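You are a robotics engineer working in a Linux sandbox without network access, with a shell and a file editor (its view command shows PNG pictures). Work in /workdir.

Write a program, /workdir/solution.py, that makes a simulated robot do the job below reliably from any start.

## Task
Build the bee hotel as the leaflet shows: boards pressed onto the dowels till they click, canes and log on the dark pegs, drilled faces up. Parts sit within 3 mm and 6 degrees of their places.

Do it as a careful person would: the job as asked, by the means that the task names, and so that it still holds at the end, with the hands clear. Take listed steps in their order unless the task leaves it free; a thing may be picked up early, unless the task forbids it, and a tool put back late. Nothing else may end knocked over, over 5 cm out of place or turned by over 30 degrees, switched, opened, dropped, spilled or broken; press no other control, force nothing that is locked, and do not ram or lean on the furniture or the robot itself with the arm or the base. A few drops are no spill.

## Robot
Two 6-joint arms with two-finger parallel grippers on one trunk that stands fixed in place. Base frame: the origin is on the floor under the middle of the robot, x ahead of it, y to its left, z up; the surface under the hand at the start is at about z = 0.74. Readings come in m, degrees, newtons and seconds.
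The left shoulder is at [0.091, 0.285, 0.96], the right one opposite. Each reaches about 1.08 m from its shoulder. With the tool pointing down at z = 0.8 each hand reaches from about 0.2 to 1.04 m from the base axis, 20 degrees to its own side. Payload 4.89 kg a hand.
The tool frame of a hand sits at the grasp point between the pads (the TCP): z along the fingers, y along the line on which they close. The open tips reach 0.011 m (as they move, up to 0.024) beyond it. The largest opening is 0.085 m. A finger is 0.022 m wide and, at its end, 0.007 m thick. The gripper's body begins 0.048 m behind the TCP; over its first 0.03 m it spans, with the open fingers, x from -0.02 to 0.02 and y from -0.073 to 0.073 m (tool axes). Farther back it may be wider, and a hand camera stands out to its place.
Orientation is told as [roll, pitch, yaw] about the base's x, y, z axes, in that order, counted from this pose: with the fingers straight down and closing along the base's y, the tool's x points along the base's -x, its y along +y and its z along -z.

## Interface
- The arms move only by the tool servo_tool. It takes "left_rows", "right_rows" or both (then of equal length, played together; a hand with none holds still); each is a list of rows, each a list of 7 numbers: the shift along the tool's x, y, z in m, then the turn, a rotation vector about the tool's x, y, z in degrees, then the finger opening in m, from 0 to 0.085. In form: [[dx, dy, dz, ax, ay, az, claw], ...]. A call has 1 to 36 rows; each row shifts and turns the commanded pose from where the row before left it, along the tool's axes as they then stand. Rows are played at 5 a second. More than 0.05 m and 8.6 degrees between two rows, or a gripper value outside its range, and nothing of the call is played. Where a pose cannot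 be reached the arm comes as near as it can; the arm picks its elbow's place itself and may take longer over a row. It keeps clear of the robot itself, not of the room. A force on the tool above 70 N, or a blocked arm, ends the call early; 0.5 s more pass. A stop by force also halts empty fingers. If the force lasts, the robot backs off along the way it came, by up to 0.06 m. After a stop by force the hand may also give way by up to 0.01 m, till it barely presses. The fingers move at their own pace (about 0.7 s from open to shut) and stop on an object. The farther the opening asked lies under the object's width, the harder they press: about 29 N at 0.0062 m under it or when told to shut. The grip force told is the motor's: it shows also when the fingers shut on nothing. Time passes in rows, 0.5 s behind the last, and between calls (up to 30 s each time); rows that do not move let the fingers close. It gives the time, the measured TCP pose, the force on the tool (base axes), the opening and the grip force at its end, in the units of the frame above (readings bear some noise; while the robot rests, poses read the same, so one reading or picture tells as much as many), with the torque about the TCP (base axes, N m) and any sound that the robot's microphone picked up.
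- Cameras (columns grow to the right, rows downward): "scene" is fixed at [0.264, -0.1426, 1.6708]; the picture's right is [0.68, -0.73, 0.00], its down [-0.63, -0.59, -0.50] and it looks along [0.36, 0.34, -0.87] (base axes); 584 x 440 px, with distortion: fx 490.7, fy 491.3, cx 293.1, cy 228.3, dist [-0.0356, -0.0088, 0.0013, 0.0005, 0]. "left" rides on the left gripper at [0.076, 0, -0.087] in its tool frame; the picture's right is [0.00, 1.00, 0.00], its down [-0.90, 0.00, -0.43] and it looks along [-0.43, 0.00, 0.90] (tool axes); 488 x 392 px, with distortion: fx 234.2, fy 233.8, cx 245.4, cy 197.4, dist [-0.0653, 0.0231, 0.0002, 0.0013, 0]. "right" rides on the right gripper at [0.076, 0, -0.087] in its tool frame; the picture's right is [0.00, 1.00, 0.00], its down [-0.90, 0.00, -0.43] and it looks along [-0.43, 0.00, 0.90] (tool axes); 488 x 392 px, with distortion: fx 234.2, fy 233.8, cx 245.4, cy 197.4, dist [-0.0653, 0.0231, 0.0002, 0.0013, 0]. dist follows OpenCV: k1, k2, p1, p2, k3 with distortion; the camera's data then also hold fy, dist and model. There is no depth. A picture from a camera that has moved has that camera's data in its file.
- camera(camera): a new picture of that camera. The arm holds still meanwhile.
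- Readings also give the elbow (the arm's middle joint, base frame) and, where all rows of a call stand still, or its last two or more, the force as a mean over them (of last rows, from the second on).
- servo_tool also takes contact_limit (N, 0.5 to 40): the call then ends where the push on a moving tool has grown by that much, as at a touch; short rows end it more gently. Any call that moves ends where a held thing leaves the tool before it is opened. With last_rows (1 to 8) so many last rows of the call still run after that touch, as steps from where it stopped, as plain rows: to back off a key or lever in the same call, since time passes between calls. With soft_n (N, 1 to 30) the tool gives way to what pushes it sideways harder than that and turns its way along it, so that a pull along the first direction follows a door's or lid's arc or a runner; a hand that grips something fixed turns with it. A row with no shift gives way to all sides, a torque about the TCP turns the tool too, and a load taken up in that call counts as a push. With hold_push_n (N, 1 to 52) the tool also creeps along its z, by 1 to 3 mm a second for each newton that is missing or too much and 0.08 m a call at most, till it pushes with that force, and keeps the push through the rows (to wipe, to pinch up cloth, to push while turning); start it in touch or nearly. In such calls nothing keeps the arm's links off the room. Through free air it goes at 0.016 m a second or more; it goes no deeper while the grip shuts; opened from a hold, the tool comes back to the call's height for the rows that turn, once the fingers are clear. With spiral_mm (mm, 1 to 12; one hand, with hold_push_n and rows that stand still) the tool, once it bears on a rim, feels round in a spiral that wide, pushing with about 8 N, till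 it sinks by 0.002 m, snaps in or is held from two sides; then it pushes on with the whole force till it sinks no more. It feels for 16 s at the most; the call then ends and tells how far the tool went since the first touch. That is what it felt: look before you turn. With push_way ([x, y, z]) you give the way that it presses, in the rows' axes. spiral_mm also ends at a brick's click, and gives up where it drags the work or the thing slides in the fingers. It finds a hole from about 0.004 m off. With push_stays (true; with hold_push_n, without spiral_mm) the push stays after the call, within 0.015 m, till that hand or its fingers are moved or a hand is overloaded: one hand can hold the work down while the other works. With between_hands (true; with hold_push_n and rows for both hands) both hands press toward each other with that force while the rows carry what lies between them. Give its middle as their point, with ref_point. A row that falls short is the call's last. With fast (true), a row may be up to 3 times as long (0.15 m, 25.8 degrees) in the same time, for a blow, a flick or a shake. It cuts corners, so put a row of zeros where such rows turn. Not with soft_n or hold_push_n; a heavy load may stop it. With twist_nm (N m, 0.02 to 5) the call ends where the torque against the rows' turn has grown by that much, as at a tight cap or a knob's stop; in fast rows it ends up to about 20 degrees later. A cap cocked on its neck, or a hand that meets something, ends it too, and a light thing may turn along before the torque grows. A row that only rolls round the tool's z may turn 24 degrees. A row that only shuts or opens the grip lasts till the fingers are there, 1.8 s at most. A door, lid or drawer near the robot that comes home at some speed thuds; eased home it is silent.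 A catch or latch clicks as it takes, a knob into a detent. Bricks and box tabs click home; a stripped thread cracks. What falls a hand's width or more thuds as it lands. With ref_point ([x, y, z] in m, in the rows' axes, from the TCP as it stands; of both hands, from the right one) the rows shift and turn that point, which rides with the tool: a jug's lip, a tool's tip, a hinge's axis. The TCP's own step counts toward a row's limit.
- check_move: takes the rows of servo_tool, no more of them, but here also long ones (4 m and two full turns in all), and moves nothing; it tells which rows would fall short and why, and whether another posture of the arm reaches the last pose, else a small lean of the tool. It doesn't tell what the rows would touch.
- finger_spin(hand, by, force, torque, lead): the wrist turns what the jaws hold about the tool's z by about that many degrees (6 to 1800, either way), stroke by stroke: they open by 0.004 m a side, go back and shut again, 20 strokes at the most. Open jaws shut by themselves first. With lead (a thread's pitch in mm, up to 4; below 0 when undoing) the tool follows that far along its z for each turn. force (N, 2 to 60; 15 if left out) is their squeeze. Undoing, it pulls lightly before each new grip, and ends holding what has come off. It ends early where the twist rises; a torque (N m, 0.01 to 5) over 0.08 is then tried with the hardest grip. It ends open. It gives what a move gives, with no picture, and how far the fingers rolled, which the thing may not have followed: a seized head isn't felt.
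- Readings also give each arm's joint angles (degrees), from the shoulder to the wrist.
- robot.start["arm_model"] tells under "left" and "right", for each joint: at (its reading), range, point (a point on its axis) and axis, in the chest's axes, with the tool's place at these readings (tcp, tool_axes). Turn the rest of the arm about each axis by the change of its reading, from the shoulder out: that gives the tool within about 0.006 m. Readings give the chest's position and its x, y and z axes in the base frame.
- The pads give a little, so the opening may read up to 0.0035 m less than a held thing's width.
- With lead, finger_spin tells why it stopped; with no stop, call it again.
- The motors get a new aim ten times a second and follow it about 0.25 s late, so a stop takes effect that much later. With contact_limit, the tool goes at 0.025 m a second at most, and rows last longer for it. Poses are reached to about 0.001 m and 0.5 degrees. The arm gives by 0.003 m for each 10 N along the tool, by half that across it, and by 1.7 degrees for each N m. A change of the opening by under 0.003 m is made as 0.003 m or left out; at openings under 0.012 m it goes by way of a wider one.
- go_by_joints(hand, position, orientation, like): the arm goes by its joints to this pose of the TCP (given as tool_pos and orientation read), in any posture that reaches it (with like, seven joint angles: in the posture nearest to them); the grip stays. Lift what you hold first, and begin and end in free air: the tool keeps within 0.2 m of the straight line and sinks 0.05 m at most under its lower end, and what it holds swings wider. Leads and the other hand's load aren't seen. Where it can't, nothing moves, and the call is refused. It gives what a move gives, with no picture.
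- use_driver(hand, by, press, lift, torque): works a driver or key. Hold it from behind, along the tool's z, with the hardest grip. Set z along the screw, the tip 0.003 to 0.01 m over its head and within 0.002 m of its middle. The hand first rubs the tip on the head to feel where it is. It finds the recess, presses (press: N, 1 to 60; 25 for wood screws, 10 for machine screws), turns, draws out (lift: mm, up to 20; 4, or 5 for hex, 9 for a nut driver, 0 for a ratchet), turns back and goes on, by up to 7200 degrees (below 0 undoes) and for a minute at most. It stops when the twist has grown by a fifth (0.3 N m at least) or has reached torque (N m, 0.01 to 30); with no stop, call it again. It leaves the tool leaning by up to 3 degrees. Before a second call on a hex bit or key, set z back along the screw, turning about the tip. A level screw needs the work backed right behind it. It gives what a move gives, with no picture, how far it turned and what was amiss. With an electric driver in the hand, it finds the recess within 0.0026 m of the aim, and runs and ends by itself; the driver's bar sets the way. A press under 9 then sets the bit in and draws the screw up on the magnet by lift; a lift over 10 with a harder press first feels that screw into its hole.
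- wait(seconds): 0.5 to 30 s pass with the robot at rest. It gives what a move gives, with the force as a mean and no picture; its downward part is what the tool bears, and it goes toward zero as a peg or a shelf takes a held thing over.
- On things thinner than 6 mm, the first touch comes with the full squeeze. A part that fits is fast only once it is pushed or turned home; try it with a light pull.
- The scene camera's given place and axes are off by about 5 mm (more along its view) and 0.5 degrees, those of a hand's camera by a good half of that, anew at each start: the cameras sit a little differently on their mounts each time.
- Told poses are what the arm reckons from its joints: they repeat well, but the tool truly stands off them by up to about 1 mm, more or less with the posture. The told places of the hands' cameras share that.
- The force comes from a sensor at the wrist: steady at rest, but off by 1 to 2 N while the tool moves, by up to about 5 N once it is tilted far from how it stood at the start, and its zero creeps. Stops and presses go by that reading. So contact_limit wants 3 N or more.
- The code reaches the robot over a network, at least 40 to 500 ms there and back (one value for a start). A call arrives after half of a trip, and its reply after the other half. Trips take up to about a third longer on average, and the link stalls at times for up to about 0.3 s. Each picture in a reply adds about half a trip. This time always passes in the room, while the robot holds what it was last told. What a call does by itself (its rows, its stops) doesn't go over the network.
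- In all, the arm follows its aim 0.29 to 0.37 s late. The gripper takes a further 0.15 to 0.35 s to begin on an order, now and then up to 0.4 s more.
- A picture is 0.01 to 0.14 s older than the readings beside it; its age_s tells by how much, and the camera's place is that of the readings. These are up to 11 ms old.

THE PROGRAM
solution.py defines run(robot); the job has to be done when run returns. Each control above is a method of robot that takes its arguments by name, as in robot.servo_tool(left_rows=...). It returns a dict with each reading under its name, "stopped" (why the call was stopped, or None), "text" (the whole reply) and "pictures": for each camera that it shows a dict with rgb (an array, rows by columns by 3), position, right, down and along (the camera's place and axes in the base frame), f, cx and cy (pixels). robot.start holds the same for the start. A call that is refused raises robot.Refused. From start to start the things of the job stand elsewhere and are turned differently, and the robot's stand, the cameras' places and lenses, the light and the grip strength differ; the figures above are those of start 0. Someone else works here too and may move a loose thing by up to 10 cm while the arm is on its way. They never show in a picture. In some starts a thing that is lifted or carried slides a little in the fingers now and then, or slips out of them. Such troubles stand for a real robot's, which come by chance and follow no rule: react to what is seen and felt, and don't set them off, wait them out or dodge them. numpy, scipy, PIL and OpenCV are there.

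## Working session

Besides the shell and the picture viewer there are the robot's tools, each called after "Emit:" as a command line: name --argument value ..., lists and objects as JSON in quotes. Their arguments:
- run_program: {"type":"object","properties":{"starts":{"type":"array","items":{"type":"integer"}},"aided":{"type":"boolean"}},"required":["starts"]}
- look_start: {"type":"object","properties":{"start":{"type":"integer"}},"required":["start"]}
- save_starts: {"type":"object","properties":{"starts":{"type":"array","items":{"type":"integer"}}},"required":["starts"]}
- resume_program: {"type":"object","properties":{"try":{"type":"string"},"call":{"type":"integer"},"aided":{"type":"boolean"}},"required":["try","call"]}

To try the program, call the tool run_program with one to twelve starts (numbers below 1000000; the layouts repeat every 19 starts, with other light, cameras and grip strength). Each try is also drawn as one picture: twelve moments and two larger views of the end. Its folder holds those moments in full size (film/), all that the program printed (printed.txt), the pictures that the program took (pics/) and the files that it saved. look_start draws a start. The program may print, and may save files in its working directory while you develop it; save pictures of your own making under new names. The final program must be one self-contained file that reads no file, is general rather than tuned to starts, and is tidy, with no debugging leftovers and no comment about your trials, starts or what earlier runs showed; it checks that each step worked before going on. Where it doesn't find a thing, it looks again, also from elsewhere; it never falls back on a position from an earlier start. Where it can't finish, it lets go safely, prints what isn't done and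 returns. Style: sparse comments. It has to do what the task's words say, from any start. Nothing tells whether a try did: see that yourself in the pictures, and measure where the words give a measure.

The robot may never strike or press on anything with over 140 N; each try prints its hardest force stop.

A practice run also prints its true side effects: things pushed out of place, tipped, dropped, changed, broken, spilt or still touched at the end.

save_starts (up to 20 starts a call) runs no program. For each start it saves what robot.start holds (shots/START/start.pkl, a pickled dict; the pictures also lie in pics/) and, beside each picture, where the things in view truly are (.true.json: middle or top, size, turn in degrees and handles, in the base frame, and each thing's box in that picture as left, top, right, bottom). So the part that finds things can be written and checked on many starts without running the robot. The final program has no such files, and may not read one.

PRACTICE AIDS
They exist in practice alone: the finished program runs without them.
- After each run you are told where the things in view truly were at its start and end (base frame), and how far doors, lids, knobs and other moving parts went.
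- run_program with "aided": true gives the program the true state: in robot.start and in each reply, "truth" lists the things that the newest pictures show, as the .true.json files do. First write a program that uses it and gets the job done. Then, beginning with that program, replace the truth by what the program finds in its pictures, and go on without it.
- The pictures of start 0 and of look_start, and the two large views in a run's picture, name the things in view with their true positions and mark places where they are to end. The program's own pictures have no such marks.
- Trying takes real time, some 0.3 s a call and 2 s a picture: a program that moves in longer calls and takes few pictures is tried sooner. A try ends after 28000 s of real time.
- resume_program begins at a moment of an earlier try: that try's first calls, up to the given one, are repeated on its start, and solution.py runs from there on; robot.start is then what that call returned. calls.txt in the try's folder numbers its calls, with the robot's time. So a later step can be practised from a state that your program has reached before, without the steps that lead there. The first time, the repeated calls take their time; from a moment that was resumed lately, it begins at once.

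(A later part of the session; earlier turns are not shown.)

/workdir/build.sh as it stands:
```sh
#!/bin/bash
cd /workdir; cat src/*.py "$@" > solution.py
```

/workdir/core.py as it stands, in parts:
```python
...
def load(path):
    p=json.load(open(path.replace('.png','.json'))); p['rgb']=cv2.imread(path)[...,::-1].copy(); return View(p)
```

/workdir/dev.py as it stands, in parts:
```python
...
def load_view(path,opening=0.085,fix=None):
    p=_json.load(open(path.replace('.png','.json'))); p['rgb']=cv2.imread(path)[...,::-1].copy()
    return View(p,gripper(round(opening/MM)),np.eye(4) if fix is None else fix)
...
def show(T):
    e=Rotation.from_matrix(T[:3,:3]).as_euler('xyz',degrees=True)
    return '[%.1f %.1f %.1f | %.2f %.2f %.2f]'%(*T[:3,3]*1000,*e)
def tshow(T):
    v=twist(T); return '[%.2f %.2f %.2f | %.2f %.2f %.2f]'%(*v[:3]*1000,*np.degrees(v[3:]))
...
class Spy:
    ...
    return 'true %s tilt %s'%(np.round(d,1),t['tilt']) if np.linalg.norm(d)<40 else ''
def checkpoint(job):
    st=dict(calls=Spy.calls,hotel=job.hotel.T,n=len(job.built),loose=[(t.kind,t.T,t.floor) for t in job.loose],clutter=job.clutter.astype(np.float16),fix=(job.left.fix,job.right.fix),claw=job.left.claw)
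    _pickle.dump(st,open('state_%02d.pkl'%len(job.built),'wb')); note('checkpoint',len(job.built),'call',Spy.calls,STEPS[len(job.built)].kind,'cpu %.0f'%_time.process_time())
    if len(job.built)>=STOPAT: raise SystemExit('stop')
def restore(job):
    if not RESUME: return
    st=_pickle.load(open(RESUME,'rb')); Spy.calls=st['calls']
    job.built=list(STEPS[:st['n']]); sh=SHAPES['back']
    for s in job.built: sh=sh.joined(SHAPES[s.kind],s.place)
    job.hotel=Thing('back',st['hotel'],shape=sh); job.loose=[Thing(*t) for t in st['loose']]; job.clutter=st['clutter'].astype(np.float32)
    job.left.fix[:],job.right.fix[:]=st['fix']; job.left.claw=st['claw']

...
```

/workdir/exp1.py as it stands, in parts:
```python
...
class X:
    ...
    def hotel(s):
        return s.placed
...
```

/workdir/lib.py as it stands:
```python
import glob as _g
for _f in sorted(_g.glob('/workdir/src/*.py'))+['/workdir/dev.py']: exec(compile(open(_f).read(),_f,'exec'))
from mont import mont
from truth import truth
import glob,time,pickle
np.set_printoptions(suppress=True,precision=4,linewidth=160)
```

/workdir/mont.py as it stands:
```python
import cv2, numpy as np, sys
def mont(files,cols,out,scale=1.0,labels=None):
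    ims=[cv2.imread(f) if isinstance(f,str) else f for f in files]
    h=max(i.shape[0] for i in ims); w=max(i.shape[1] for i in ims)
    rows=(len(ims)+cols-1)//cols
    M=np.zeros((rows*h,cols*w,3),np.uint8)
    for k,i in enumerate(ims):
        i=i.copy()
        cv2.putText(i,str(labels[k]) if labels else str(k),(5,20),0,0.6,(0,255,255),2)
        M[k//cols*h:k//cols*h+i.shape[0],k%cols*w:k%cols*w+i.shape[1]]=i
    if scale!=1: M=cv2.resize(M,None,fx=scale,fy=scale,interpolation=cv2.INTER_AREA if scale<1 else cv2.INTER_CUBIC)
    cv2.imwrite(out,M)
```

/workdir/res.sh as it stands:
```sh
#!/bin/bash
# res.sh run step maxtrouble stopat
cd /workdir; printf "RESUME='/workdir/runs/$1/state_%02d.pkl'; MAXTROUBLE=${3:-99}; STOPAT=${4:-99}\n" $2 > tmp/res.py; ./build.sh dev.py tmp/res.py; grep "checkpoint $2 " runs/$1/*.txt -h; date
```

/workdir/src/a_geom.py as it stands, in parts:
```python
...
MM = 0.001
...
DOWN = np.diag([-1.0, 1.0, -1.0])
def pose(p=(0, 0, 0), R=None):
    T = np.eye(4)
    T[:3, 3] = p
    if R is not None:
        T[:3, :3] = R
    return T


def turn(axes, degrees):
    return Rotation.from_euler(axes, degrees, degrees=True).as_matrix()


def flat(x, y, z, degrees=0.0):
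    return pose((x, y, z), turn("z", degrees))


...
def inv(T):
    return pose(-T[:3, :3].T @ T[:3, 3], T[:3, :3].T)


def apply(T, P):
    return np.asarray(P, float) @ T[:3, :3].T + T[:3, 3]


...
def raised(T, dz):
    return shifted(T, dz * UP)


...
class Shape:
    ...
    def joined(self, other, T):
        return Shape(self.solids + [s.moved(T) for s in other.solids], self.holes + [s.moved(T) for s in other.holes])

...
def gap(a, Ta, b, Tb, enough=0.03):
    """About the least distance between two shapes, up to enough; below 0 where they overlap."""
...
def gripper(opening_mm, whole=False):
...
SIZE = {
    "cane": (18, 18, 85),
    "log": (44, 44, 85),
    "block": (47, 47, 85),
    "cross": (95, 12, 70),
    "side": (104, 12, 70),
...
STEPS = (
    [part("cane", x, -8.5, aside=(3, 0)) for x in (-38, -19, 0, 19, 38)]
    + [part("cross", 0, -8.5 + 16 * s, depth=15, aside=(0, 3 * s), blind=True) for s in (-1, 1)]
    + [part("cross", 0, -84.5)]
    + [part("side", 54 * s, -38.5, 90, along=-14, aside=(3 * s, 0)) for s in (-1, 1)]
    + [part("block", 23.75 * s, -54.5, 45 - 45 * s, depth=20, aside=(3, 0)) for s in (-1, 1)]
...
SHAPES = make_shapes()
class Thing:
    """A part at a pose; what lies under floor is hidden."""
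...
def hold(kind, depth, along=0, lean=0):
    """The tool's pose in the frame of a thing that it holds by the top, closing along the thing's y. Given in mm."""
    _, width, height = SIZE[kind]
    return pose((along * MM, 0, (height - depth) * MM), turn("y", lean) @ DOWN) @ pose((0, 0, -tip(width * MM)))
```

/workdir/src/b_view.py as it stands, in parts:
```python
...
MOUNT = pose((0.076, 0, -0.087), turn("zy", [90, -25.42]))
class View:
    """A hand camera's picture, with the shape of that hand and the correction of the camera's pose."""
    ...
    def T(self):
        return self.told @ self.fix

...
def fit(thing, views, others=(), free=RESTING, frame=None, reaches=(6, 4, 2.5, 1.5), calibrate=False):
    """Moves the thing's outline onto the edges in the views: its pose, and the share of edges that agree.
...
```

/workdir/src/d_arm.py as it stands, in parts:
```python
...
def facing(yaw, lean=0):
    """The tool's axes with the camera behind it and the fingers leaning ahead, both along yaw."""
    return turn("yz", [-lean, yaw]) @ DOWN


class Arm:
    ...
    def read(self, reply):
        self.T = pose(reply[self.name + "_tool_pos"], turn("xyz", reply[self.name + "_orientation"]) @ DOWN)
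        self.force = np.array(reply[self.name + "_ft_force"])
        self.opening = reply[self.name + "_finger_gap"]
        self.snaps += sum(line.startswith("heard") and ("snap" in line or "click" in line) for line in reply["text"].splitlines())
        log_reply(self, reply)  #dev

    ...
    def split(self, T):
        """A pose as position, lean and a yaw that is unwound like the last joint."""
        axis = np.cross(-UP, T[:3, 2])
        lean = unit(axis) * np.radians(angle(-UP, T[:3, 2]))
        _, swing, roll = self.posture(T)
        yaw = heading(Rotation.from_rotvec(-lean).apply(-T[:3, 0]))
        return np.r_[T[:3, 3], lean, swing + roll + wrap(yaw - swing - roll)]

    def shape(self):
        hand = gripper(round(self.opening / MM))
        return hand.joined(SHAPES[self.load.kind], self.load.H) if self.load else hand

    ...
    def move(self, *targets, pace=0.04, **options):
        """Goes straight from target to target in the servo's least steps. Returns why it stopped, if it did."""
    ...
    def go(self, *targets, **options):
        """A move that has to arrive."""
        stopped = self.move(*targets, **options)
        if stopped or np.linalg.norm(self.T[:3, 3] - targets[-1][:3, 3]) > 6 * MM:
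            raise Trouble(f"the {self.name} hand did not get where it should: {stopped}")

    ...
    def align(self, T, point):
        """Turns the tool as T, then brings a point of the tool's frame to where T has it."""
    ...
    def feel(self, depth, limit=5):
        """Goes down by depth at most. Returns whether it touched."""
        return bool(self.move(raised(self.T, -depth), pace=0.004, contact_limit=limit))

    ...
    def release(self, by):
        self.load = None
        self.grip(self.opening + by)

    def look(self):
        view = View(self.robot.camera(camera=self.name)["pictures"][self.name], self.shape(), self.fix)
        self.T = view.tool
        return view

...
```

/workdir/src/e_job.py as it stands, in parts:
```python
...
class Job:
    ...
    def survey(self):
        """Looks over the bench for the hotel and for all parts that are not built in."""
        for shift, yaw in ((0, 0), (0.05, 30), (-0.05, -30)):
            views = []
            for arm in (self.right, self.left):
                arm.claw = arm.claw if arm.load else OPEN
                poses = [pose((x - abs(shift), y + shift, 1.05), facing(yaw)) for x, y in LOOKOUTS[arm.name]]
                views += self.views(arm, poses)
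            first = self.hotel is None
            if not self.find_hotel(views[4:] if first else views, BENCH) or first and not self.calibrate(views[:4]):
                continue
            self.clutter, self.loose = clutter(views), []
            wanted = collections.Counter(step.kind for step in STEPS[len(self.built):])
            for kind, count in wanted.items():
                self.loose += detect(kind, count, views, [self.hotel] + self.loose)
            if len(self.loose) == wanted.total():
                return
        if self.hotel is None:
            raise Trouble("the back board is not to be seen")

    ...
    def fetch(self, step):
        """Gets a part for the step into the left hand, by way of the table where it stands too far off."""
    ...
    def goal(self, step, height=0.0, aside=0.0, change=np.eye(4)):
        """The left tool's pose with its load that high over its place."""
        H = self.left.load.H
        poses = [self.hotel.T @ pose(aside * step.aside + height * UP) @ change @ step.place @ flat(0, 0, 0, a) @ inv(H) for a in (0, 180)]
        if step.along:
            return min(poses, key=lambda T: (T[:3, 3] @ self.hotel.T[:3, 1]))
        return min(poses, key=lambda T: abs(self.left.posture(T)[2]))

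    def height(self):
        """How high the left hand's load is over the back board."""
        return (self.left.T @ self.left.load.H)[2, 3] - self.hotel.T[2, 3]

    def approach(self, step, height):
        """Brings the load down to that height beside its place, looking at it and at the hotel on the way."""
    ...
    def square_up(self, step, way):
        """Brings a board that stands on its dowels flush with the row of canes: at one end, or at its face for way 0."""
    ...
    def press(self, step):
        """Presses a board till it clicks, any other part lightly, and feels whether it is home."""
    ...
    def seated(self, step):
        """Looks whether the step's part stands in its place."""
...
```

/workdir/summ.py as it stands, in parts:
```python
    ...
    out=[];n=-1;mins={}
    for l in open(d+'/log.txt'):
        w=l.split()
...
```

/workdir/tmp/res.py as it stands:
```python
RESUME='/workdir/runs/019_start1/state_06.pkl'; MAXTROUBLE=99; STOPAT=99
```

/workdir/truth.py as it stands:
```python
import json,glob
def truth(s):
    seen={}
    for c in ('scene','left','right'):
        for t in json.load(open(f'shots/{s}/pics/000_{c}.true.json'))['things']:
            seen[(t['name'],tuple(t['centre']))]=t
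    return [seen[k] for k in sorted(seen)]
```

View /workdir/tmp/m.png

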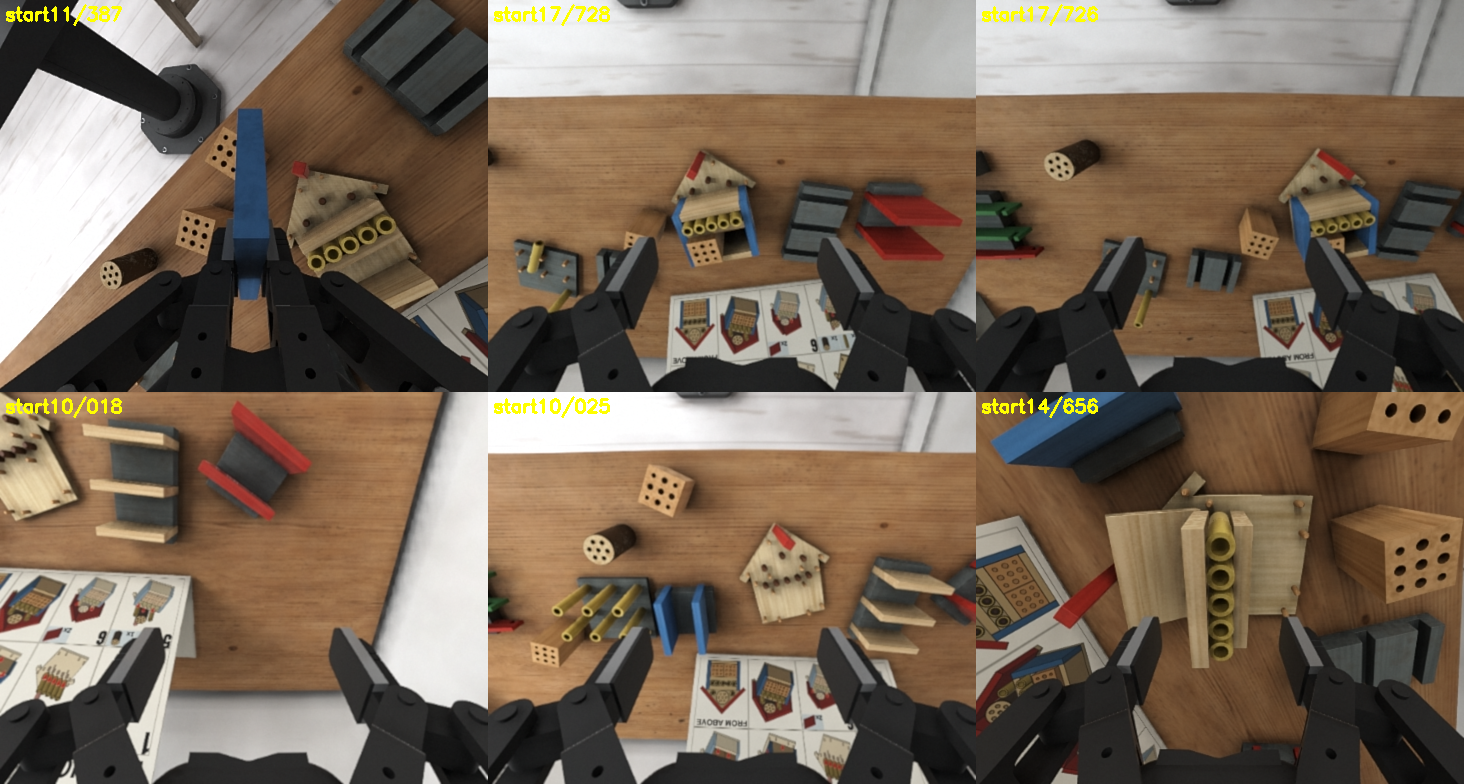

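```bash
cd /workdir && cat > acc.py <<'E'
from lib import *
import re,json,sys
def nums(s): return np.array([float(x) for x in s.replace('|',' ').split()])
rel=collections.defaultdict(list); seat=collections.defaultdict(list)
for d in sorted(sum([glob.glob('runs/'+a+'*') for a in sys.argv[1:]],[])):
    n=-1; rows=[]; miss=[]
    for l in open(d+'/log.txt'):
        w=l.split()
        if not w: continue
        if w[0]=='checkpoint': n=int(w[1])
        if w[0]=='seated' and float(l.split(']')[1].split()[0])>0.7: seat[n].append(nums(re.search(r'\[(.*?)\]',l).group(1)))
        if w[0]=='calibrate' and w[1]=='left': fix=l[l.rfind('['):].strip()
        if w[0]=='hotel': hot=nums(re.search(r'\[(.*?)\]',l).group(1))
        if 'went since' in l:
            v=nums(re.search(r'touch: \[(.*?)\]',l).group(1).replace(',',' '))*1000
            loc=(turn('z',hot[5])@STEPS[n].place[:3,:3]).T@v
            miss.append(f'{n}:{np.round(loc,1)}')
    print(d[5:],fix,' '.join(miss))
for n in sorted(seat): print(n,STEPS[n].kind,len(seat[n]),np.round(np.mean(seat[n],0),2),np.round(np.std(seat[n],0),2))
E
python3 acc.py 022 023_start1[0124-8]
```

```text
022_start3 [-0.93 -1.25 -4.31 | 0.12 -0.16 0.15] 2:[ -2.    0.6 -16.9] 8:[-2.   1.8 -2.6]
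022_start5 [1.00 -2.10 -3.98 | -0.04 0.35 0.14] 4:[ 0.6 -2.6 -0.5] 9:[-3.5 -1.5 -0.5]
022_start6 [-1.56 -0.20 0.91 | -0.46 0.12 0.09] 
022_start7 [-1.84 -0.47 -6.57 | -0.16 0.17 0.03] 0:[ 1.9  1.1 -2.4] 2:[ 2.5  0.9 -2.2] 2:[-0.4  0.8 -1.7] 4:[  0.5   2.3 -16.4] 7:[  1.2   0.3 -12.8] 8:[ -0.4  -1.5 -13.1]
022_start8 [-0.97 0.16 -2.88 | -0.07 0.03 0.27] 3:[ 1.1 -1.9 -1.7] 7:[ 2.  -2.8  0. ] 8:[ -2.7  -1.4 -12.9]
022_start9 [1.23 0.73 3.43 | -0.14 -0.08 0.39] 7:[-0.7  2.8 -0.1] 8:[ 1.8  0.2 -4.2]
023_start10 [-0.03 0.33 3.66 | 0.02 -0.26 0.63] 
023_start11 [-1.03 1.05 -2.90 | -0.32 -0.34 -0.04] 
023_start12 [1.78 1.77 -0.05 | 0.01 0.16 0.22] 8:[ -3.7  -0.4 -12.8] 9:[-1.9  2.8 -0.3] 16:[  0.1   0.4 -11.6]
023_start14 [0.63 1.36 3.56 | -0.25 -0.04 0.24] 
023_start15 [0.09 -2.86 -2.97 | -0.07 0.10 -0.06] 16:[ 1.5  1.5 -0.1]
023_start16 [2.99 -0.38 -0.97 | -0.05 -0.23 0.22] 8:[-0.3  2.8 -0.9]
023_start17 [-1.48 -1.29 -0.85 | -0.16 -0.23 0.11] 7:[  2.1  -1.7 -12.9] 9:[ 3.1  0.6 -0.6]
023_start18 [-1.31 -0.26 -1.53 | -0.23 -0.24 0.41] 7:[ 0.9  3.1 -0.2] 16:[ -2.3  -1.6 -10.3]
0 cane 14 [ 0.29  0.28  0.08  0.1  -0.02  0.  ] [0.84 0.42 0.23 0.25 0.53 0.  ]
1 cane 14 [ 0.56  0.14  0.18 -0.02 -0.31  0.  ] [0.45 0.24 0.18 0.18 0.21 0.  ]
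2 cane 14 [ 0.67  0.02  0.19 -0.03 -0.34  0.  ] [0.64 0.27 0.27 0.21 0.3  0.  ]
3 cane 14 [ 0.37 -0.07  0.25 -0.08 -0.18  0.  ] [0.61 0.53 0.22 0.27 0.35 0.  ]
4 cane 14 [ 0.63 -0.09  0.37 -0.06 -0.33  0.  ] [0.65 0.23 0.16 0.09 0.29 0.  ]
5 cross 12 [-0.16  0.29 -0.29 -0.11  0.08  0.07] [0.29 0.58 0.5  0.65 0.4  0.28]
6 cross 11 [-0.   -0.34 -0.2   0.1   0.07 -0.07] [0.31 0.63 0.28 0.72 0.28 0.19]
7 cross 11 [ 0.05  0.18  0.19 -0.06 -0.03 -0.06] [0.57 0.25 0.59 0.21 0.56 0.25]
8 side 9 [-0.16  0.33  0.63  0.09  0.09  0.04] [1.14 0.32 0.36 0.26 0.77 0.27]
9 side 9 [-0.12 -0.02  0.63  0.03  0.22 -0.01] [1.13 0.39 0.21 0.25 0.89 0.25]
10 block 3 [-0.2   0.05  1.08  0.18  0.36 -0.02] [0.74 0.6  0.12 0.04 0.64 0.04]
11 block 3 [-0.35 -0.18  0.49 -0.28  0.06 -0.08] [0.43 0.18 0.39 0.02 0.35 0.25]
12 log 4 [ 0.32 -0.32 -0.26  0.01 -0.47  0.  ] [0.3  0.11 0.38 0.03 0.14 0.  ]
13 cane 4 [-0.1  -0.58  0.39 -0.45 -0.08  0.  ] [0.14 0.76 0.23 0.55 0.38 0.  ]
14 cane 4 [-0.03 -0.1   0.46  0.17  0.08  0.  ] [0.11 0.73 0.12 0.46 0.24 0.  ]
15 roof 4 [-0.23 -0.02  0.08  0.11  0.02  0.25] [0.82 0.06 0.45 0.16 0.34 0.26]
16 roof 4 [-0.77 -0.6  -0.32 -0.27  0.37  0.27] [0.65 0.93 1.06 0.8  0.28 0.22]
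```

```bash
cd /workdir && cat > acc2.py <<'E'
from lib import *
import re,json,sys
def nums(s): return np.array([float(x) for x in s.replace('|',' ').split()])
res=collections.defaultdict(list)
for d in sorted(glob.glob('runs/023_start1[0124-8]')):
    per=collections.defaultdict(set)
    for l in open(d+'/truth.jsonl'):
        tr=json.loads(l)['truth']
        b=[t for t in tr if 'back' in t['name']]
        if not b: continue
        b=b[0]; T=flat(*b['centre'][:2],0.752,b['yaw'])
        for i,s in enumerate(STEPS):
            P=apply(T@s.place,(0,0,SIZE[s.kind][2]/2000))
            for t in tr:
                if s.kind in t['name'] and np.linalg.norm(P-t['centre'])<0.005:
                    per[i].add(tuple(np.round((t['centre']-P)@T[:3,:3]*1000,2)))
    for i in per: res[i].append(np.mean(list(per[i]),0))
for i in sorted(res): print(i,STEPS[i].kind,len(res[i]),np.round(np.mean(res[i],0),2),np.round(np.std(res[i],0),2))
E
python3 acc2.py; python3 - <<'E'
import json
tr=json.loads(open('/workdir/runs/023_start15/truth.jsonl').readline())['truth']
print({t['name']:(t['size'],t['foot_top_z']) for t in tr})
E
cat /workdir/truth.py; python3 -c "
import json;d=json.load(open('/workdir/shots/3/pics/000_left.true.json'));print(str(d)[:900])"
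```

```text
0 cane 8 [-0.12 -0.39  0.5 ] [0.32 0.32 0.  ]
1 cane 8 [-0.03 -0.12  0.5 ] [0.29 0.31 0.  ]
2 cane 7 [ 0.   -0.42  0.5 ] [0.26 0.38 0.  ]
3 cane 4 [ 0.18 -0.37  0.5 ] [0.12 0.64 0.  ]
4 cane 5 [-0.06 -0.31  0.5 ] [0.5  0.39 0.  ]
5 cross 7 [-0.12  0.07  0.  ] [0.21 0.16 0.  ]
6 cross 6 [ 0.07 -0.47  0.  ] [0.11 0.11 0.  ]
7 cross 6 [-0.07 -0.11  0.  ] [0.55 0.19 0.  ]
8 side 5 [ 0.06 -0.46  0.  ] [0.13 0.24 0.  ]
9 side 5 [ 0.19 -0.25  0.  ] [0.33 0.25 0.  ]
10 block 5 [-0.32 -0.1  -0.5 ] [0.25 0.34 0.  ]
11 block 4 [-0.67  0.15 -0.5 ] [0.53 0.49 0.  ]
12 log 4 [ 0.28 -0.38  0.5 ] [0.25 0.46 0.  ]
13 cane 4 [-0.12 -0.34  0.5 ] [0.1  0.19 0.  ]
14 cane 3 [-0.27 -0.19  0.5 ] [0.31 0.2  0.  ]
15 roof 4 [ 0.26 -0.26  0.  ] [0.3  0.29 0.  ]
16 roof 4 [ 0.04 -0.48  0.  ] [0.46 0.2  0.  ]
{'back board': ([0.159, 0.181, 0.112], [0.74, 0.852]), 'cross board': ([0.095, 0.012, 0.07], [0.748, 0.818]), 'side board': ([0.012, 0.104, 0.07], [0.748, 0.818]), 'roof board': ([0.1, 0.012, 0.1], [0.748, 0.848]), 'drilled block': ([0.047, 0.047, 0.085], [0.74, 0.825]), 'drilled log': ([0.044, 0.044, 0.085], [0.74, 0.825]), 'bamboo cane': ([0.018, 0.018, 0.085], [0.752, 0.837])}
import json,glob
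def truth(s):
    seen={}
    for c in ('scene','left','right'):
        for t in json.load(open(f'shots/{s}/pics/000_{c}.true.json'))['things']:
            seen[(t['name'],tuple(t['centre']))]=t
    return [seen[k] for k in sorted(seen)]
{'time_s': 0.0, 'things': [{'name': 'back board', 'centre': [0.689, 0.326, 0.796], 'size': [0.159, 0.181, 0.112], 'yaw': 79.0, 'tilt': 0, 'foot_top_z': [0.74, 0.852], 'box': [148, 111, 239, 215]}, {'name': 'cross board', 'centre': [0.682, 0.498, 0.783], 'size': [0.095, 0.012, 0.07], 'yaw': -95.0, 'tilt': 0, 'foot_top_z': [0.748, 0.818], 'box': [264, 155, 332, 181]}, {'name': 'cross board', 'centre': [0.742, 0.493, 0.783], 'size': [0.095, 0.012, 0.07], 'yaw': -95.0, 'tilt': 0, 'foot_top_z': [0.748, 0.818], 'box': [260, 187, 323, 215]}, {'name': 'cross board', 'centre': [0.802, 0.488, 0.783], 'size': [0.095, 0.012, 0.07], 'yaw': -95.0, 'tilt': 0, 'foot_top_z': [0.748, 0.818], 'box': [256, 215, 315, 245]}, {'name': 'side board', 'centre': [0.757, 0.168, 0.783], 'size': [0.012, 0.104, 0.07], 'yaw': -97.0, 'tilt': 0, 'foot_top_z': [0.748, 0.818], 'box': [86, 174, 119, 244]}, {'name': 'roof bo
```

```bash
cd /workdir && cat > t15.py <<'E'
from lib import *
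for n in (5,6):
    sh=SHAPES['back']
    for s in STEPS[:n]: sh=sh.joined(SHAPES[s.kind],s.place)
    s=STEPS[n]; side=np.sign(s.aside[1])
    for depth in (12,15,20,25):
        out=[]
        for th in (10,12,14,16):
            T=s.place@pose((0,0,0.010),turn('x',-side*th))@hold('cross',depth)
            out.append([round(gap(sh,np.eye(4),gripper(o,True),T)*1000,1) for o in (12,17)])
        print(n,depth,out)
E
python3 t15.py; grep -n "checkpoint [56] " runs/023_start1[256]/log.txt; cat exp7.py | head -40
```

```text
5 12 [[np.float64(-1.0), np.float64(-3.4)], [np.float64(1.3), np.float64(-1.1)], [np.float64(3.6), np.float64(1.1)], [np.float64(5.5), np.float64(3.4)]]
5 15 [[np.float64(-1.5), np.float64(-3.9)], [np.float64(0.7), np.float64(-1.7)], [np.float64(2.7), np.float64(0.6)], [np.float64(4.7), np.float64(2.6)]]
5 20 [[np.float64(-2.4), np.float64(-4.8)], [np.float64(-0.3), np.float64(-2.7)], [np.float64(1.7), np.float64(-0.6)], [np.float64(3.6), np.float64(1.4)]]
5 25 [[np.float64(-3.2), np.float64(-5.6)], [np.float64(-1.3), np.float64(-3.7)], [np.float64(0.6), np.float64(-1.8)], [np.float64(2.5), np.float64(0.1)]]
6 12 [[np.float64(-1.0), np.float64(-3.4)], [np.float64(1.3), np.float64(-1.1)], [np.float64(2.4), np.float64(1.1)], [np.float64(0.2), np.float64(-0.6)]]
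6 15 [[np.float64(-1.5), np.float64(-3.9)], [np.float64(0.7), np.float64(-1.7)], [np.float64(2.7), np.float64(0.6)], [np.float64(0.4), np.float64(-2.0)]]
6 20 [[np.float64(-2.4), np.float64(-4.8)], [np.float64(-0.3), np.float64(-2.7)], [np.float64(0.9), np.float64(-0.6)], [np.float64(-1.3), np.float64(-3.1)]]
6 25 [[np.float64(-3.2), np.float64(-5.6)], [np.float64(-1.3), np.float64(-3.7)], [np.float64(-1.0), np.float64(-2.9)], [np.float64(-4.8), np.float64(-6.2)]]
runs/023_start12/log.txt:131:checkpoint 5 call 256 cross cpu 73
runs/023_start12/log.txt:146:checkpoint 6 call 280 cross cpu 77
runs/023_start15/log.txt:124:checkpoint 5 call 211 cross cpu 73
runs/023_start15/log.txt:139:checkpoint 6 call 239 cross cpu 74
runs/023_start16/log.txt:118:checkpoint 5 call 181 cross cpu 68
runs/023_start16/log.txt:133:checkpoint 6 call 208 cross cpu 71
def run(robot):
    robot=Spy(robot); job=Job(robot); restore(job); step=STEPS[6]
    job.left.move(raised(job.left.T,0.03)); job.sight_hotel(job.left.look())
    job.press(step); print(job.seated(step))
```

```bash
cd /workdir && cat > exp8.py <<'E'
def tt(kind):
    return [(t['centre'],t['tilt']) for t in Spy.truth if kind in t['name'] and np.linalg.norm(np.array(t['centre'])[:2]-JOB.hotel.T[:2,3])<0.1]
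def run(robot):
    global JOB
    robot=Spy(robot); JOB=job=Job(robot); restore(job); step=STEPS[5]; arm=job.left
    job.fetch(step); job.approach(step,0.034)
    side=np.sign(step.aside[1]); TH=13
    def at(x,y,z,th=TH):
        c=pose((x*MM,step.place[1,3]+y*MM,z*MM),turn('x',-side*th))@pose((0,-step.place[1,3],0))
        return job.goal(step,change=c)
    arm.go(at(0,0,32),pace=0.01)
    for x,y in ((0,0),(0,1),(0,2),(0,-1),(0,-2),(0,-3),(1,0),(2,0),(-1,0),(-2,0),(0,0)):
        arm.align(at(x,y,20),arm.load.H[:3,3])
        off=(inv(job.hotel.T@step.place)@arm.T@arm.load.H)[:3,3]*1000
        t=arm.feel(0.018,4); print(x,y,np.round(off,1),t,'h %.1f'%(job.height()*1000),arm.force)
        if (x,y)==(0,0) and 'first' in dir(): break
        first=1
        arm.move(raised(arm.T,0.02-job.height()),pace=0.004)
    arm.look(); print(tt('cross'),tt('back'))
    arm.release(0.003); arm.look(); print(arm.opening,tt('cross'))
    arm.move(arm.T@pose((0,0,-0.025)),pace=0.006); arm.look(); print(tt('cross'))
    robot.wait(seconds=5); arm.look(); print(tt('cross'))
    job.square_up(step,0); arm.look(); print(tt('cross'))
    job.press(step); print(job.seated(step))
E
./res.sh 023_start15 5; ./build.sh dev.py tmp/res.py exp8.py
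```

```text
checkpoint 5 call 211 cross cpu 73
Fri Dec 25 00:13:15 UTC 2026
```

Emit:
resume_program --try "023_start15" --call 211 --aided true

```text
start 15: the program crashed; ended at 557 s after 85 calls; force stops 0; side effects: bh shelf0 is still touched; picture: runs/024_start15/film.png
truly, at the start (base frame, m): back board middle [0.825, 0.219, 0.796], turned -172.0 degrees; cross board middle [0.626, 0.409, 0.783], turned -96.0 degrees; cross board middle [0.686, 0.403, 0.783], turned -96.0 degrees; cross board middle [0.745, 0.397, 0.783], turned -96.0 degrees; side board middle [0.877, 0.073, 0.783], turned -82.0 degrees; roof board middle [0.823, 0.57, 0.798], turned -125.0 degrees; side board middle [0.886, 0.013, 0.783], turned -82.0 degrees; roof board middle [0.877, 0.532, 0.798], turned -125.0 degrees; drilled block middle [0.653, 0.08, 0.782], turned -95.0 degrees; drilled block middle [0.653, 0.255, 0.782], turned -176.0 degrees; drilled log middle [0.642, -0.146, 0.782], turned 102.0 degrees; bamboo cane middle [0.758, -0.099, 0.794], turned -99.0 degrees; bamboo cane middle [0.751, -0.146, 0.794], turned -99.0 degrees; bamboo cane middle [0.743, -0.193, 0.794], turned -99.0 degrees; bamboo cane middle [0.806, -0.106, 0.794], turned -99.0 degrees; bamboo cane middle [0.798, -0.154, 0.794], turned -99.0 degrees
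truly, at the end (base frame, m): back board middle [0.822, 0.223, 0.796], turned -173.0 degrees; cross board middle [0.818, 0.253, 0.795], turned -173.0 degrees; cross board middle [0.686, 0.403, 0.783], turned -96.0 degrees; cross board middle [0.745, 0.397, 0.783], turned -96.0 degrees; side board middle [0.877, 0.073, 0.783], turned -82.0 degrees; roof board middle [0.823, 0.57, 0.798], turned -125.0 degrees; side board middle [0.886, 0.013, 0.783], turned -82.0 degrees; roof board middle [0.877, 0.532, 0.798], turned -125.0 degrees; drilled block middle [0.653, 0.08, 0.782], turned -95.0 degrees; drilled log middle [0.642, -0.146, 0.782], turned 102.0 degrees; bamboo cane middle [0.859, 0.237, 0.795], turned -47.0 degrees; bamboo cane middle [0.803, 0.229, 0.795], turned -62.0 degrees; bamboo cane middle [0.84, 0.234, 0.795], turned -75.0 degrees; bamboo cane middle [0.805, -0.106, 0.794], turned -99.0 degrees; bamboo cane middle [0.798, -0.153, 0.794], turned -99.0 degrees; bamboo cane middle [0.784, 0.227, 0.795], turned -78.0 degrees
0 0 [-0.1 -0.1 19.4] True h 9.9 [ 0.7 -0.8  1.3]
0 1 [ 0.2  1.  20.3] True h 10.1 [-0.7 -0.9 -1.5]
0 2 [ 0.   1.8 20. ] True h 13.0 [ 0.4 -0.5 -1.4]
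0 -1 [ 0.1 -1.3 19.7] True h 13.8 [0.1 0.2 1.4]
0 -2 [-0.1 -2.3 20. ] True h 13.9 [-0.1 -0.6  0.5]
0 -3 [-0.3 -2.9 20.2] True h 13.8 [ 0.2  0.1 -0.1]
1 0 [ 0.9 -0.1 20.4] True h 13.8 [-0.6 -0.2  0.8]
2 0 [ 1.7 -0.3 19.7] True h 13.7 [0.4 0.5 0.7]
-1 0 [-1.  -0.3 20.5] True h 13.9 [ 0.2 -0.9  0.5]
-2 0 [-1.7 -0.4 20.5] True h 14.1 [-0.8  0.6  0.6]
0 0 [ 0.2  0.3 19.8] True h 13.6 [ 0.7 -0.6  0.4]
[([0.818, 0.254, 0.799], 12)] [([0.823, 0.22, 0.796], 0)]
0.0152 [([0.819, 0.251, 0.795], 9)]
[([0.818, 0.253, 0.795], 9)]
[([0.818, 0.253, 0.795], 9)]
Traceback (most recent call last):
  File "solution.py", line 1318, in run
    job.square_up(step,0); arm.look(); print(tt('cross'))
    ~~~~~~~~~~~~~^^^^^^^^
  File "solution.py", line 1107, in square_up
    arm.lower(self.fingers_at(step.place, start, y, 52, opening))
    ~~~~~~~~~^^^^^^^^^^^^^^^^^^^^^^^^^^^^^^^^^^^^^^^^^^^^^^^^^^^^
  File "solution.py", line 715, in lower
    self.go(T, pace=0.01, contact_limit=5)
    ~~~~~~~^^^^^^^^^^^^^^^^^^^^^^^^^^^^^^^
  File "solution.py", line 705, in go
    raise Trouble(f"the {self.name} hand did not get where it should: {stopped}")
<run_path>.Trouble: the left hand did not get where it should: stopped in row 5 (left hand): the force on the tool changed by as much as was asked; the commanded pose now lies on the row's line, as far along as the tool got
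```

```bash
cd /workdir && cat > t16.py <<'E'
from lib import *
import sys
for run in sys.argv[1:]:
    s=int(run.split('start')[1])
    fs=sorted(glob.glob(f'runs/{run}/pics/*left.png'))
    fs=[f for f in fs if not f.endswith('000_left.png')]
    log=open(f'runs/{run}/log.txt').read()
    k=10*log.count('calibrate left')
    st=pickle.load(open(f'runs/{run}/state_00.pkl','rb'))
    vs=[load_view(f) for f in fs[k-10:k]]
    print(run,'fix',tshow(st['fix'][0]),'hotel',show(st['hotel']),[t['centre'] for t in truth(s) if 'back' in t['name']])
    for v in vs[6:]: print('   view',show(v.tool@pose(R=DOWN)))
    for name,sel in (('4 close',vs[6:]),('all 10',vs),('6 far',vs[:6])):
        fix=np.eye(4)
        for v in sel: v.fix=fix
        h=Thing('back',st['hotel'])
        T,sh=fit(h,sel,reaches=(8,6,4,3,2,1.5),calibrate=True)
        print('  ',name,show(T),round(sh,2),tshow(fix))
    for v in vs: v.fix=st['fix'][0]
    print('   single',[tuple(np.round((fit(Thing('back',st['hotel']),[v])[0]-st['hotel'])[:3,3]*1000,1).tolist()) for v in vs[2:]])
E
python3 t16.py 022_start7 023_start17 022_start9 023_start10
```

```text
022_start7 fix [-1.84 -0.47 -6.57 | -0.16 0.17 0.03] hotel [666.3 237.6 752.0 | 0.00 0.00 2.00] [[0.626, 0.206, 0.796]]
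   view [668.4 235.7 904.0 | -0.01 -0.33 -91.52]
   view [700.5 228.6 899.4 | 0.46 11.98 -16.69]
   view [632.7 249.3 900.3 | -0.50 -15.25 -16.67]
   view [669.3 241.8 903.9 | 0.24 -0.24 73.34]
   4 close [666.3 237.6 751.9 | 0.09 0.01 1.99] 0.84 [-1.83 -0.46 -6.58 | -0.16 0.17 0.03]
   all 10 [666.3 237.6 752.0 | 0.07 -0.01 2.13] 0.83 [-1.96 -0.36 -6.78 | -0.15 0.22 -0.09]
   6 far [668.7 240.2 751.8 | -0.07 -0.11 2.11] 0.82 [0.07 2.60 -5.70 | -0.17 0.12 -0.14]
   single [(-0.1, 0.7, 0.3), (0.5, -0.4, 0.6), (-0.5, -1.2, 0.3), (-0.8, 0.1, 0.0), (0.2, 0.0, 0.4), (-0.1, 0.0, 0.0), (0.0, -0.2, -0.4), (0.1, 0.2, -0.1)]
023_start17 fix [-1.48 -1.29 -0.85 | -0.16 -0.23 0.11] hotel [713.7 306.1 752.0 | 0.00 0.00 102.44] [[0.714, 0.306, 0.796]]
   view [715.1 305.9 903.4 | 0.22 -0.15 -84.49]
   view [747.9 302.9 900.7 | -0.11 11.88 -9.53]
   view [678.9 315.4 900.6 | -0.01 -14.89 -9.57]
   view [714.8 312.1 903.7 | 0.00 -0.21 80.55]
   4 close [713.7 306.1 752.1 | 0.12 -0.02 102.43] 0.85 [-1.48 -1.29 -0.84 | -0.16 -0.23 0.11]
   all 10 [713.7 306.1 752.1 | 0.11 0.02 102.83] 0.84 [-2.12 -0.83 -1.09 | -0.07 -0.03 -0.26]
   6 far [714.8 307.8 752.0 | -0.01 0.05 102.84] 0.83 [-0.03 0.28 -0.63 | -0.06 -0.07 -0.28]
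   single [(-0.0, 0.5, 0.4), (1.7, 0.3, -0.2), (1.5, -1.1, -0.0), (-0.1, -0.8, 0.3), (0.0, -0.1, -0.2), (-0.1, -0.1, 0.2), (-0.1, 0.1, 0.2), (0.0, 0.2, -0.2)]
022_start9 fix [1.23 0.73 3.43 | -0.14 -0.08 0.39] hotel [813.1 305.3 752.0 | 0.00 0.00 112.49] [[0.812, 0.305, 0.796]]
   view [809.8 301.4 903.5 | -0.11 -0.06 -83.51]
   view [843.2 299.4 900.9 | 0.44 12.04 -8.24]
   view [773.9 311.1 900.7 | -0.08 -14.99 -9.03]
   view [810.5 307.8 904.2 | 0.17 0.04 81.44]
   4 close [812.5 306.2 751.7 | 0.15 -0.07 111.79] 0.91 [1.32 0.72 3.43 | -0.15 -0.11 0.43]
   all 10 [812.4 306.3 751.7 | 0.13 -0.04 112.36] 0.9 [1.20 0.38 3.49 | -0.21 0.01 -0.14]
   6 far [810.8 305.5 752.1 | 0.04 0.03 112.37] 0.91 [0.03 -1.21 2.54 | -0.25 0.04 -0.14]
   single [(-1.3, 1.4, 0.1), (0.9, 1.5, -0.0), (0.7, -0.5, 0.0), (-1.5, -0.2, -0.0), (-0.7, 1.0, -0.5), (-0.6, 0.8, -0.2), (-0.6, 1.0, -0.3), (-0.8, 0.9, -0.1)]
023_start10 fix [-0.03 0.33 3.66 | 0.02 -0.26 0.63] hotel [676.6 210.0 752.0 | 0.00 0.00 105.18] [[0.677, 0.209, 0.796]]
   view [675.5 207.7 904.7 | -0.25 -0.08 -93.50]
   view [709.1 200.0 900.7 | 0.13 12.01 -18.55]
   view [642.2 222.0 900.1 | 0.30 -14.87 -18.60]
   view [677.2 213.7 903.8 | 0.08 -0.27 71.40]
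   4 close [678.0 210.0 751.1 | 0.15 0.01 104.85] 0.85 [-0.05 0.31 3.66 | 0.02 -0.26 0.62]
   all 10 [678.0 210.0 751.0 | 0.16 0.08 105.66] 0.83 [-0.48 0.42 3.49 | 0.03 -0.03 -0.17]
   6 far [677.0 210.0 752.1 | 0.02 0.16 105.57] 0.83 [0.03 -0.87 1.72 | -0.09 -0.08 -0.19]
   single [(-0.0, 2.4, -0.2), (3.0, 1.5, 0.2), (1.9, -1.4, 0.1), (-1.3, -0.4, -0.1), (1.2, 0.0, -0.8), (1.4, 0.0, -0.7), (1.4, 0.2, -0.9), (1.3, -0.1, -0.8)]
```

```bash
cd /workdir && cat > t17.py <<'E'
from lib import *
import sys,re
for run in sys.argv[1:]:
    s=int(run.split('start')[1]); tr=truth(s); out=[]
    for l in open(f'runs/{run}/log.txt'):
        if l.startswith('pick left'):
            p=np.array([float(x) for x in re.search(r'\[(.*?)\|',l).group(1).split()])
            t=min(tr,key=lambda t:np.hypot(*(np.array(t['centre'][:2])*1000-p[:2])))
            d=p[:2]-np.array(t['centre'][:2])*1000
            if np.hypot(*d)<8: out.append(l.split()[2][:4]+str(np.round(d,1)))
    print(run,' '.join(out))
E
python3 t17.py 022_start7 022_start3 023_start17 022_start9 023_start16; python3 - <<'E'
import json,glob,numpy as np
exec(open('/workdir/lib.py').read())
for s in (7,3,17,9):
    p=json.load(open(f'/workdir/shots/{s}/pics/000_left.json')); st=pickle.load(open(f'/workdir/shots/{s}/start.pkl','rb'))
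    T=pose(st['left_tool_pos'],turn('xyz',st['left_orientation'])@DOWN)
    u,_,v=np.linalg.svd(np.array([p['right'],p['down'],p['along']]).T)
    print(s,tshow(inv(MOUNT)@inv(T)@pose(p['position'],u@v)),p['f'],p['cx'],p['cy'])
E
```

```text
022_start7 cane[-0.9 -0.7] cane[-1.3 -0.1] cane[-0.8 -0.8] cane[-1.7 -0.8] cros[-1.8 -0.9] cros[-1.4  0.1] cros[-2.  -0.6] side[-1.   0.2] side[-1.  -0.5] bloc[-0.6 -0.7]
022_start3 cane[-1.1  1.3] cane[-1.9  0.6] cane[-1.   0.9] cane[-1.6  0.9] cane[-1.2  0.8] cros[-0.8 -0.2] cros[-1.4 -0.4] cros[-1.3  0.1] cros[-2.1  0.1] side[-1.6  0.8] side[-0.4  1.4] bloc[-1.5  0.6]
023_start17 cane[-1.1  1.9] cros[-1.1 -1. ] cros[-0.8  0.4] cros[-1.6 -0.8] side[-1.5 -0.7] side[-1.3 -0.6] bloc[-1.   0.1] bloc[-1.4 -0.6]
022_start9 cane[0.1 1. ] cane[-0.7  1.5] cane[0.8 0.7] cros[0.7 0.6] cros[0.3 1.3] cros[0.6 0.9] side[-2.1  1. ] side[0.5 0.7]
023_start16 cane[-0.6  1.4] cane[0.4 1.5] cros[-0.5  1.2] cros[-0.4  1.6] cros[-0.4 -0.3] side[-0.5  1.1] side[0.3 1.2] bloc[-0.4  1.3] bloc[0.2 0.8] log[0.2 0.9] roof[0.2 1.7] roof[-0.3  1.7]
7 [-0.90 -2.10 -0.00 | -0.04 -0.11 0.13] 234.2 245.4 197.4
3 [0.80 -1.52 0.16 | -0.09 -0.04 -0.00] 234.2 245.4 197.4
17 [-0.50 -1.55 0.11 | -0.02 0.03 0.00] 234.2 245.4 197.4
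9 [0.90 -0.62 0.37 | -0.01 0.06 0.03] 234.2 245.4 197.4
```

```bash
cd /workdir && python3 - <<'E'
import json,glob,numpy as np
exec(open('/workdir/lib.py').read())
for s in range(19):
    st=pickle.load(open(f'/workdir/shots/{s}/start.pkl','rb')); out=[]
    for n in ('left','right'):
        p=st['pictures'][n]
        T=pose(st[n+'_tool_pos'],turn('xyz',st[n+'_orientation'])@DOWN)
        u,_,v=np.linalg.svd(np.array([p['right'],p['down'],p['along']]).T)
        out.append(tshow(inv(T)@pose(p['position'],u@v)@inv(MOUNT))+' %.1f %.1f %.1f'%(p['f'],p['cx'],p['cy']))
    print(s,*out)
print({k:v for k,v in p.items() if k!='rgb'}); print(st['text'][:600])
E
ls shots | wc -l
```

```text
0 [-0.80 0.76 0.80 | 0.08 -0.10 -0.01] 234.2 245.4 197.4 [0.26 -0.89 0.07 | -0.02 -0.02 -0.01] 234.2 245.4 197.4
1 [1.47 -0.42 1.08 | -0.04 -0.09 -0.02] 234.2 245.4 197.4 [-0.25 0.61 -0.03 | -0.07 -0.10 -0.00] 234.2 245.4 197.4
2 [0.64 -0.85 0.71 | -0.09 0.06 -0.01] 234.2 245.4 197.4 [0.94 0.56 0.03 | -0.04 0.02 -0.06] 234.2 245.4 197.4
3 [1.16 0.72 0.68 | 0.04 -0.09 0.02] 234.2 245.4 197.4 [-0.56 -0.05 -0.23 | 0.08 -0.07 -0.02] 234.2 245.4 197.4
4 [-0.94 -0.47 0.65 | -0.03 -0.06 -0.02] 234.2 245.4 197.4 [0.81 -0.09 0.11 | -0.05 0.01 -0.02] 234.2 245.4 197.4
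5 [-0.61 -1.09 0.72 | -0.04 -0.14 0.04] 234.2 245.4 197.4 [0.94 -0.00 -0.13 | -0.05 -0.07 0.02] 234.2 245.4 197.4
6 [1.21 -0.42 0.62 | 0.05 -0.06 0.03] 234.2 245.4 197.4 [0.31 0.33 0.22 | 0.03 -0.06 0.02] 234.2 245.4 197.4
7 [1.84 -1.18 0.85 | 0.04 -0.04 0.16] 234.2 245.4 197.4 [0.01 0.46 -0.09 | 0.00 0.01 0.18] 234.2 245.4 197.4
8 [-0.57 -0.91 0.53 | 0.08 -0.08 -0.01] 234.2 245.4 197.4 [0.44 -0.22 0.05 | 0.01 -0.14 -0.05] 234.2 245.4 197.4
9 [0.39 1.00 0.59 | -0.07 -0.01 0.00] 234.2 245.4 197.4 [-0.01 -0.06 0.12 | -0.05 0.06 0.01] 234.2 245.4 197.4
10 [-0.20 0.43 0.41 | 0.03 -0.07 0.01] 234.2 245.4 197.4 [0.08 -0.46 0.27 | 0.01 -0.05 0.02] 234.2 245.4 197.4
11 [-0.06 -1.00 0.84 | -0.03 0.03 0.01] 234.2 245.4 197.4 [0.76 -0.00 0.25 | -0.01 0.04 0.01] 234.2 245.4 197.4
12 [0.10 -1.18 0.59 | 0.03 -0.03 0.06] 234.2 245.4 197.4 [0.47 -0.12 -0.13 | 0.07 -0.02 0.01] 234.2 245.4 197.4
13 [1.16 1.07 1.08 | 0.02 0.01 -0.00] 234.2 245.4 197.4 [-0.40 -0.25 0.00 | 0.05 0.00 0.06] 234.2 245.4 197.4
14 [-1.13 0.08 1.17 | 0.05 -0.02 -0.07] 234.2 245.4 197.4 [0.59 -0.51 0.09 | 0.02 -0.01 -0.01] 234.2 245.4 197.4
15 [0.96 0.74 0.68 | -0.02 -0.09 0.04] 234.2 245.4 197.4 [-0.28 0.10 -0.05 | 0.03 -0.19 0.05] 234.2 245.4 197.4
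16 [0.00 0.83 0.80 | -0.00 0.00 0.06] 234.2 245.4 197.4 [0.08 -0.54 0.17 | -0.07 -0.05 0.07] 234.2 245.4 197.4
17 [1.32 -0.44 0.74 | -0.03 -0.02 -0.01] 234.2 245.4 197.4 [-0.08 0.77 0.05 | 0.03 -0.02 0.03] 234.2 245.4 197.4
18 [0.88 1.03 0.89 | 0.06 -0.08 0.14] 234.2 245.4 197.4 [-0.32 -0.44 0.40 | -0.01 0.02 0.04] 234.2 245.4 197.4
{'position': array([ 0.4883, -0.2497,  1.1614]), 'right': array([0.0006, 1.    , 0.0001]), 'down': array([ 0.9026, -0.0007,  0.4305]), 'along': array([ 0.4305, -0.0001, -0.9026]), 'f': 234.2, 'cx': 245.4, 'cy': 197.4, 'fy': 233.8, 'dist': array([-0.0653,  0.0231,  0.0002,  0.0013,  0.    ]), 'model': 'radial', 'age_s': 0.067}
clock: 0.0
left_tool_pos: [0.592, 0.2103, 1.045]
left_orientation: [0.0, 0.0, 0.0]
left_ft_force: [0.0, 0.0, 0.0]
left_ft_torque: [0.0, 0.0, 0.0]
left_finger_gap: 0.0853
left_finger_force: 0.1
left_joint angles: [7.9, 10.1, 0.0, 93.4, 103.5, 90.0, 7.9]
left_elbow: [0.1329, 0.403, 1.3779]
right_tool_pos: [0.5641, -0.2493, 1.0749]
right_orientation: [0.0, -0.1, 0.0]
right_ft_force: [0.0, 0.0, 0.0]
right_ft_torque: [0.0, 0.0, 0.0]
right_finger_gap: 0.0853
right_finger_force: 0.0
right_joint angles: [4.1, 3.9, 0.0, 96.0, 99.9, 90.0, 4.1]
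right_elbow: [0.0879, -0.4109, 1.384]
chest position: [0.000
19
```

```bash
cd /workdir && cat > exp9.py <<'E'
def run(robot):
    robot=Spy(robot); job=Job(robot); arm=job.left
    for T in (None,pose((0.6,0.2,1.0),facing(0)),pose((0.6,0.2,1.0),facing(90)),pose((0.8,0.1,0.95),facing(-60,20)),pose((0.55,0.4,0.95),facing(0,-15))):
        if T is not None: arm.go(T)
        A=arm.T; r=robot.wait(seconds=1); arm.read(r); B=arm.T
        c=robot.camera(camera='left'); v=View(c['pictures']['left'],arm.shape(),arm.fix)
        print(tshow(inv(B)@A),tshow(inv(B)@v.tool))
    print(list(c),c['text'],list(r))
E
./build.sh dev.py exp9.py
```

```text
(no output)
```

Emit:
run_program --starts '[7]' --aided true

```text
start 7: the program ran to its end; ended at 24 s after 14 calls; force stops 0; side effects: none; picture: runs/025_start7/film.png
truly, at the start (base frame, m): back board middle [0.626, 0.206, 0.796], turned 0.0 degrees; cross board middle [0.673, 0.429, 0.783], turned -98.0 degrees; cross board middle [0.732, 0.42, 0.783], turned -98.0 degrees; cross board middle [0.791, 0.412, 0.783], turned -98.0 degrees; side board middle [0.829, 0.173, 0.783], turned -66.0 degrees; roof board middle [0.622, 0.575, 0.798], turned -63.0 degrees; side board middle [0.854, 0.118, 0.783], turned -66.0 degrees; roof board middle [0.68, 0.606, 0.798], turned -63.0 degrees; drilled block middle [0.583, -0.06, 0.782], turned -82.0 degrees; drilled block middle [0.556, 0.052, 0.782], turned -160.0 degrees; drilled log middle [0.715, -0.181, 0.782], turned 104.0 degrees; bamboo cane middle [0.718, -0.018, 0.794], turned -72.0 degrees; bamboo cane middle [0.733, -0.064, 0.794], turned -72.0 degrees; bamboo cane middle [0.747, -0.11, 0.794], turned -72.0 degrees; bamboo cane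 middle [0.764, -0.004, 0.794], turned -72.0 degrees; bamboo cane middle [0.778, -0.049, 0.794], turned -72.0 degrees
truly, at the end (base frame, m): back board middle [0.626, 0.206, 0.796], turned 0.0 degrees; cross board middle [0.673, 0.429, 0.783], turned -98.0 degrees; cross board middle [0.732, 0.42, 0.783], turned -98.0 degrees; cross board middle [0.791, 0.412, 0.783], turned -98.0 degrees; side board middle [0.829, 0.173, 0.783], turned -66.0 degrees; roof board middle [0.622, 0.575, 0.798], turned -63.0 degrees; side board middle [0.854, 0.118, 0.783], turned -66.0 degrees; roof board middle [0.68, 0.606, 0.798], turned -63.0 degrees; drilled block middle [0.583, -0.06, 0.782], turned -82.0 degrees; drilled block middle [0.556, 0.052, 0.782], turned -160.0 degrees; drilled log middle [0.715, -0.181, 0.782], turned 104.0 degrees; bamboo cane middle [0.718, -0.018, 0.794], turned -72.0 degrees; bamboo cane middle [0.733, -0.064, 0.794], turned -72.0 degrees; bamboo cane middle [0.747, -0.11, 0.794], turned -72.0 degrees; bamboo cane middle [0.764, -0.004, 0.794], turned -72.0 degrees; bamboo cane middle [0.778, -0.049, 0.794], turned -72.0 degrees
[-0.10 -0.10 -0.10 | 0.00 0.00 0.00] [1.85 -1.17 0.75 | 0.04 -0.04 0.15]
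[0.10 -0.30 0.30 | -0.10 0.10 0.00] [1.43 -1.00 0.83 | 0.05 0.05 0.16]
[0.00 0.00 0.00 | 0.00 0.00 0.00] [1.13 1.33 0.94 | -0.10 -0.04 0.19]
[-0.05 0.09 0.02 | -0.10 -0.00 0.00] [0.36 -1.76 0.75 | 0.09 -0.09 0.05]
[0.19 0.20 0.05 | 0.10 -0.10 0.00] [1.15 -0.96 1.38 | 0.06 -0.05 0.16]
['stopped', 'text', 'taken', 'truth', 'pictures'] taken ['stopped', 'text', 'clock', 'left_tool_pos', 'left_orientation', 'left_ft_force', 'left_mean force', 'left_ft_torque', 'left_finger_gap', 'left_finger_force', 'left_joint angles', 'left_elbow', 'right_tool_pos', 'right_orientation', 'right_ft_force', 'right_mean force', 'right_ft_torque', 'right_finger_gap', 'right_finger_force', 'right_joint angles', 'right_elbow', 'chest position', 'chest axes', 'truth', 'pictures']
```

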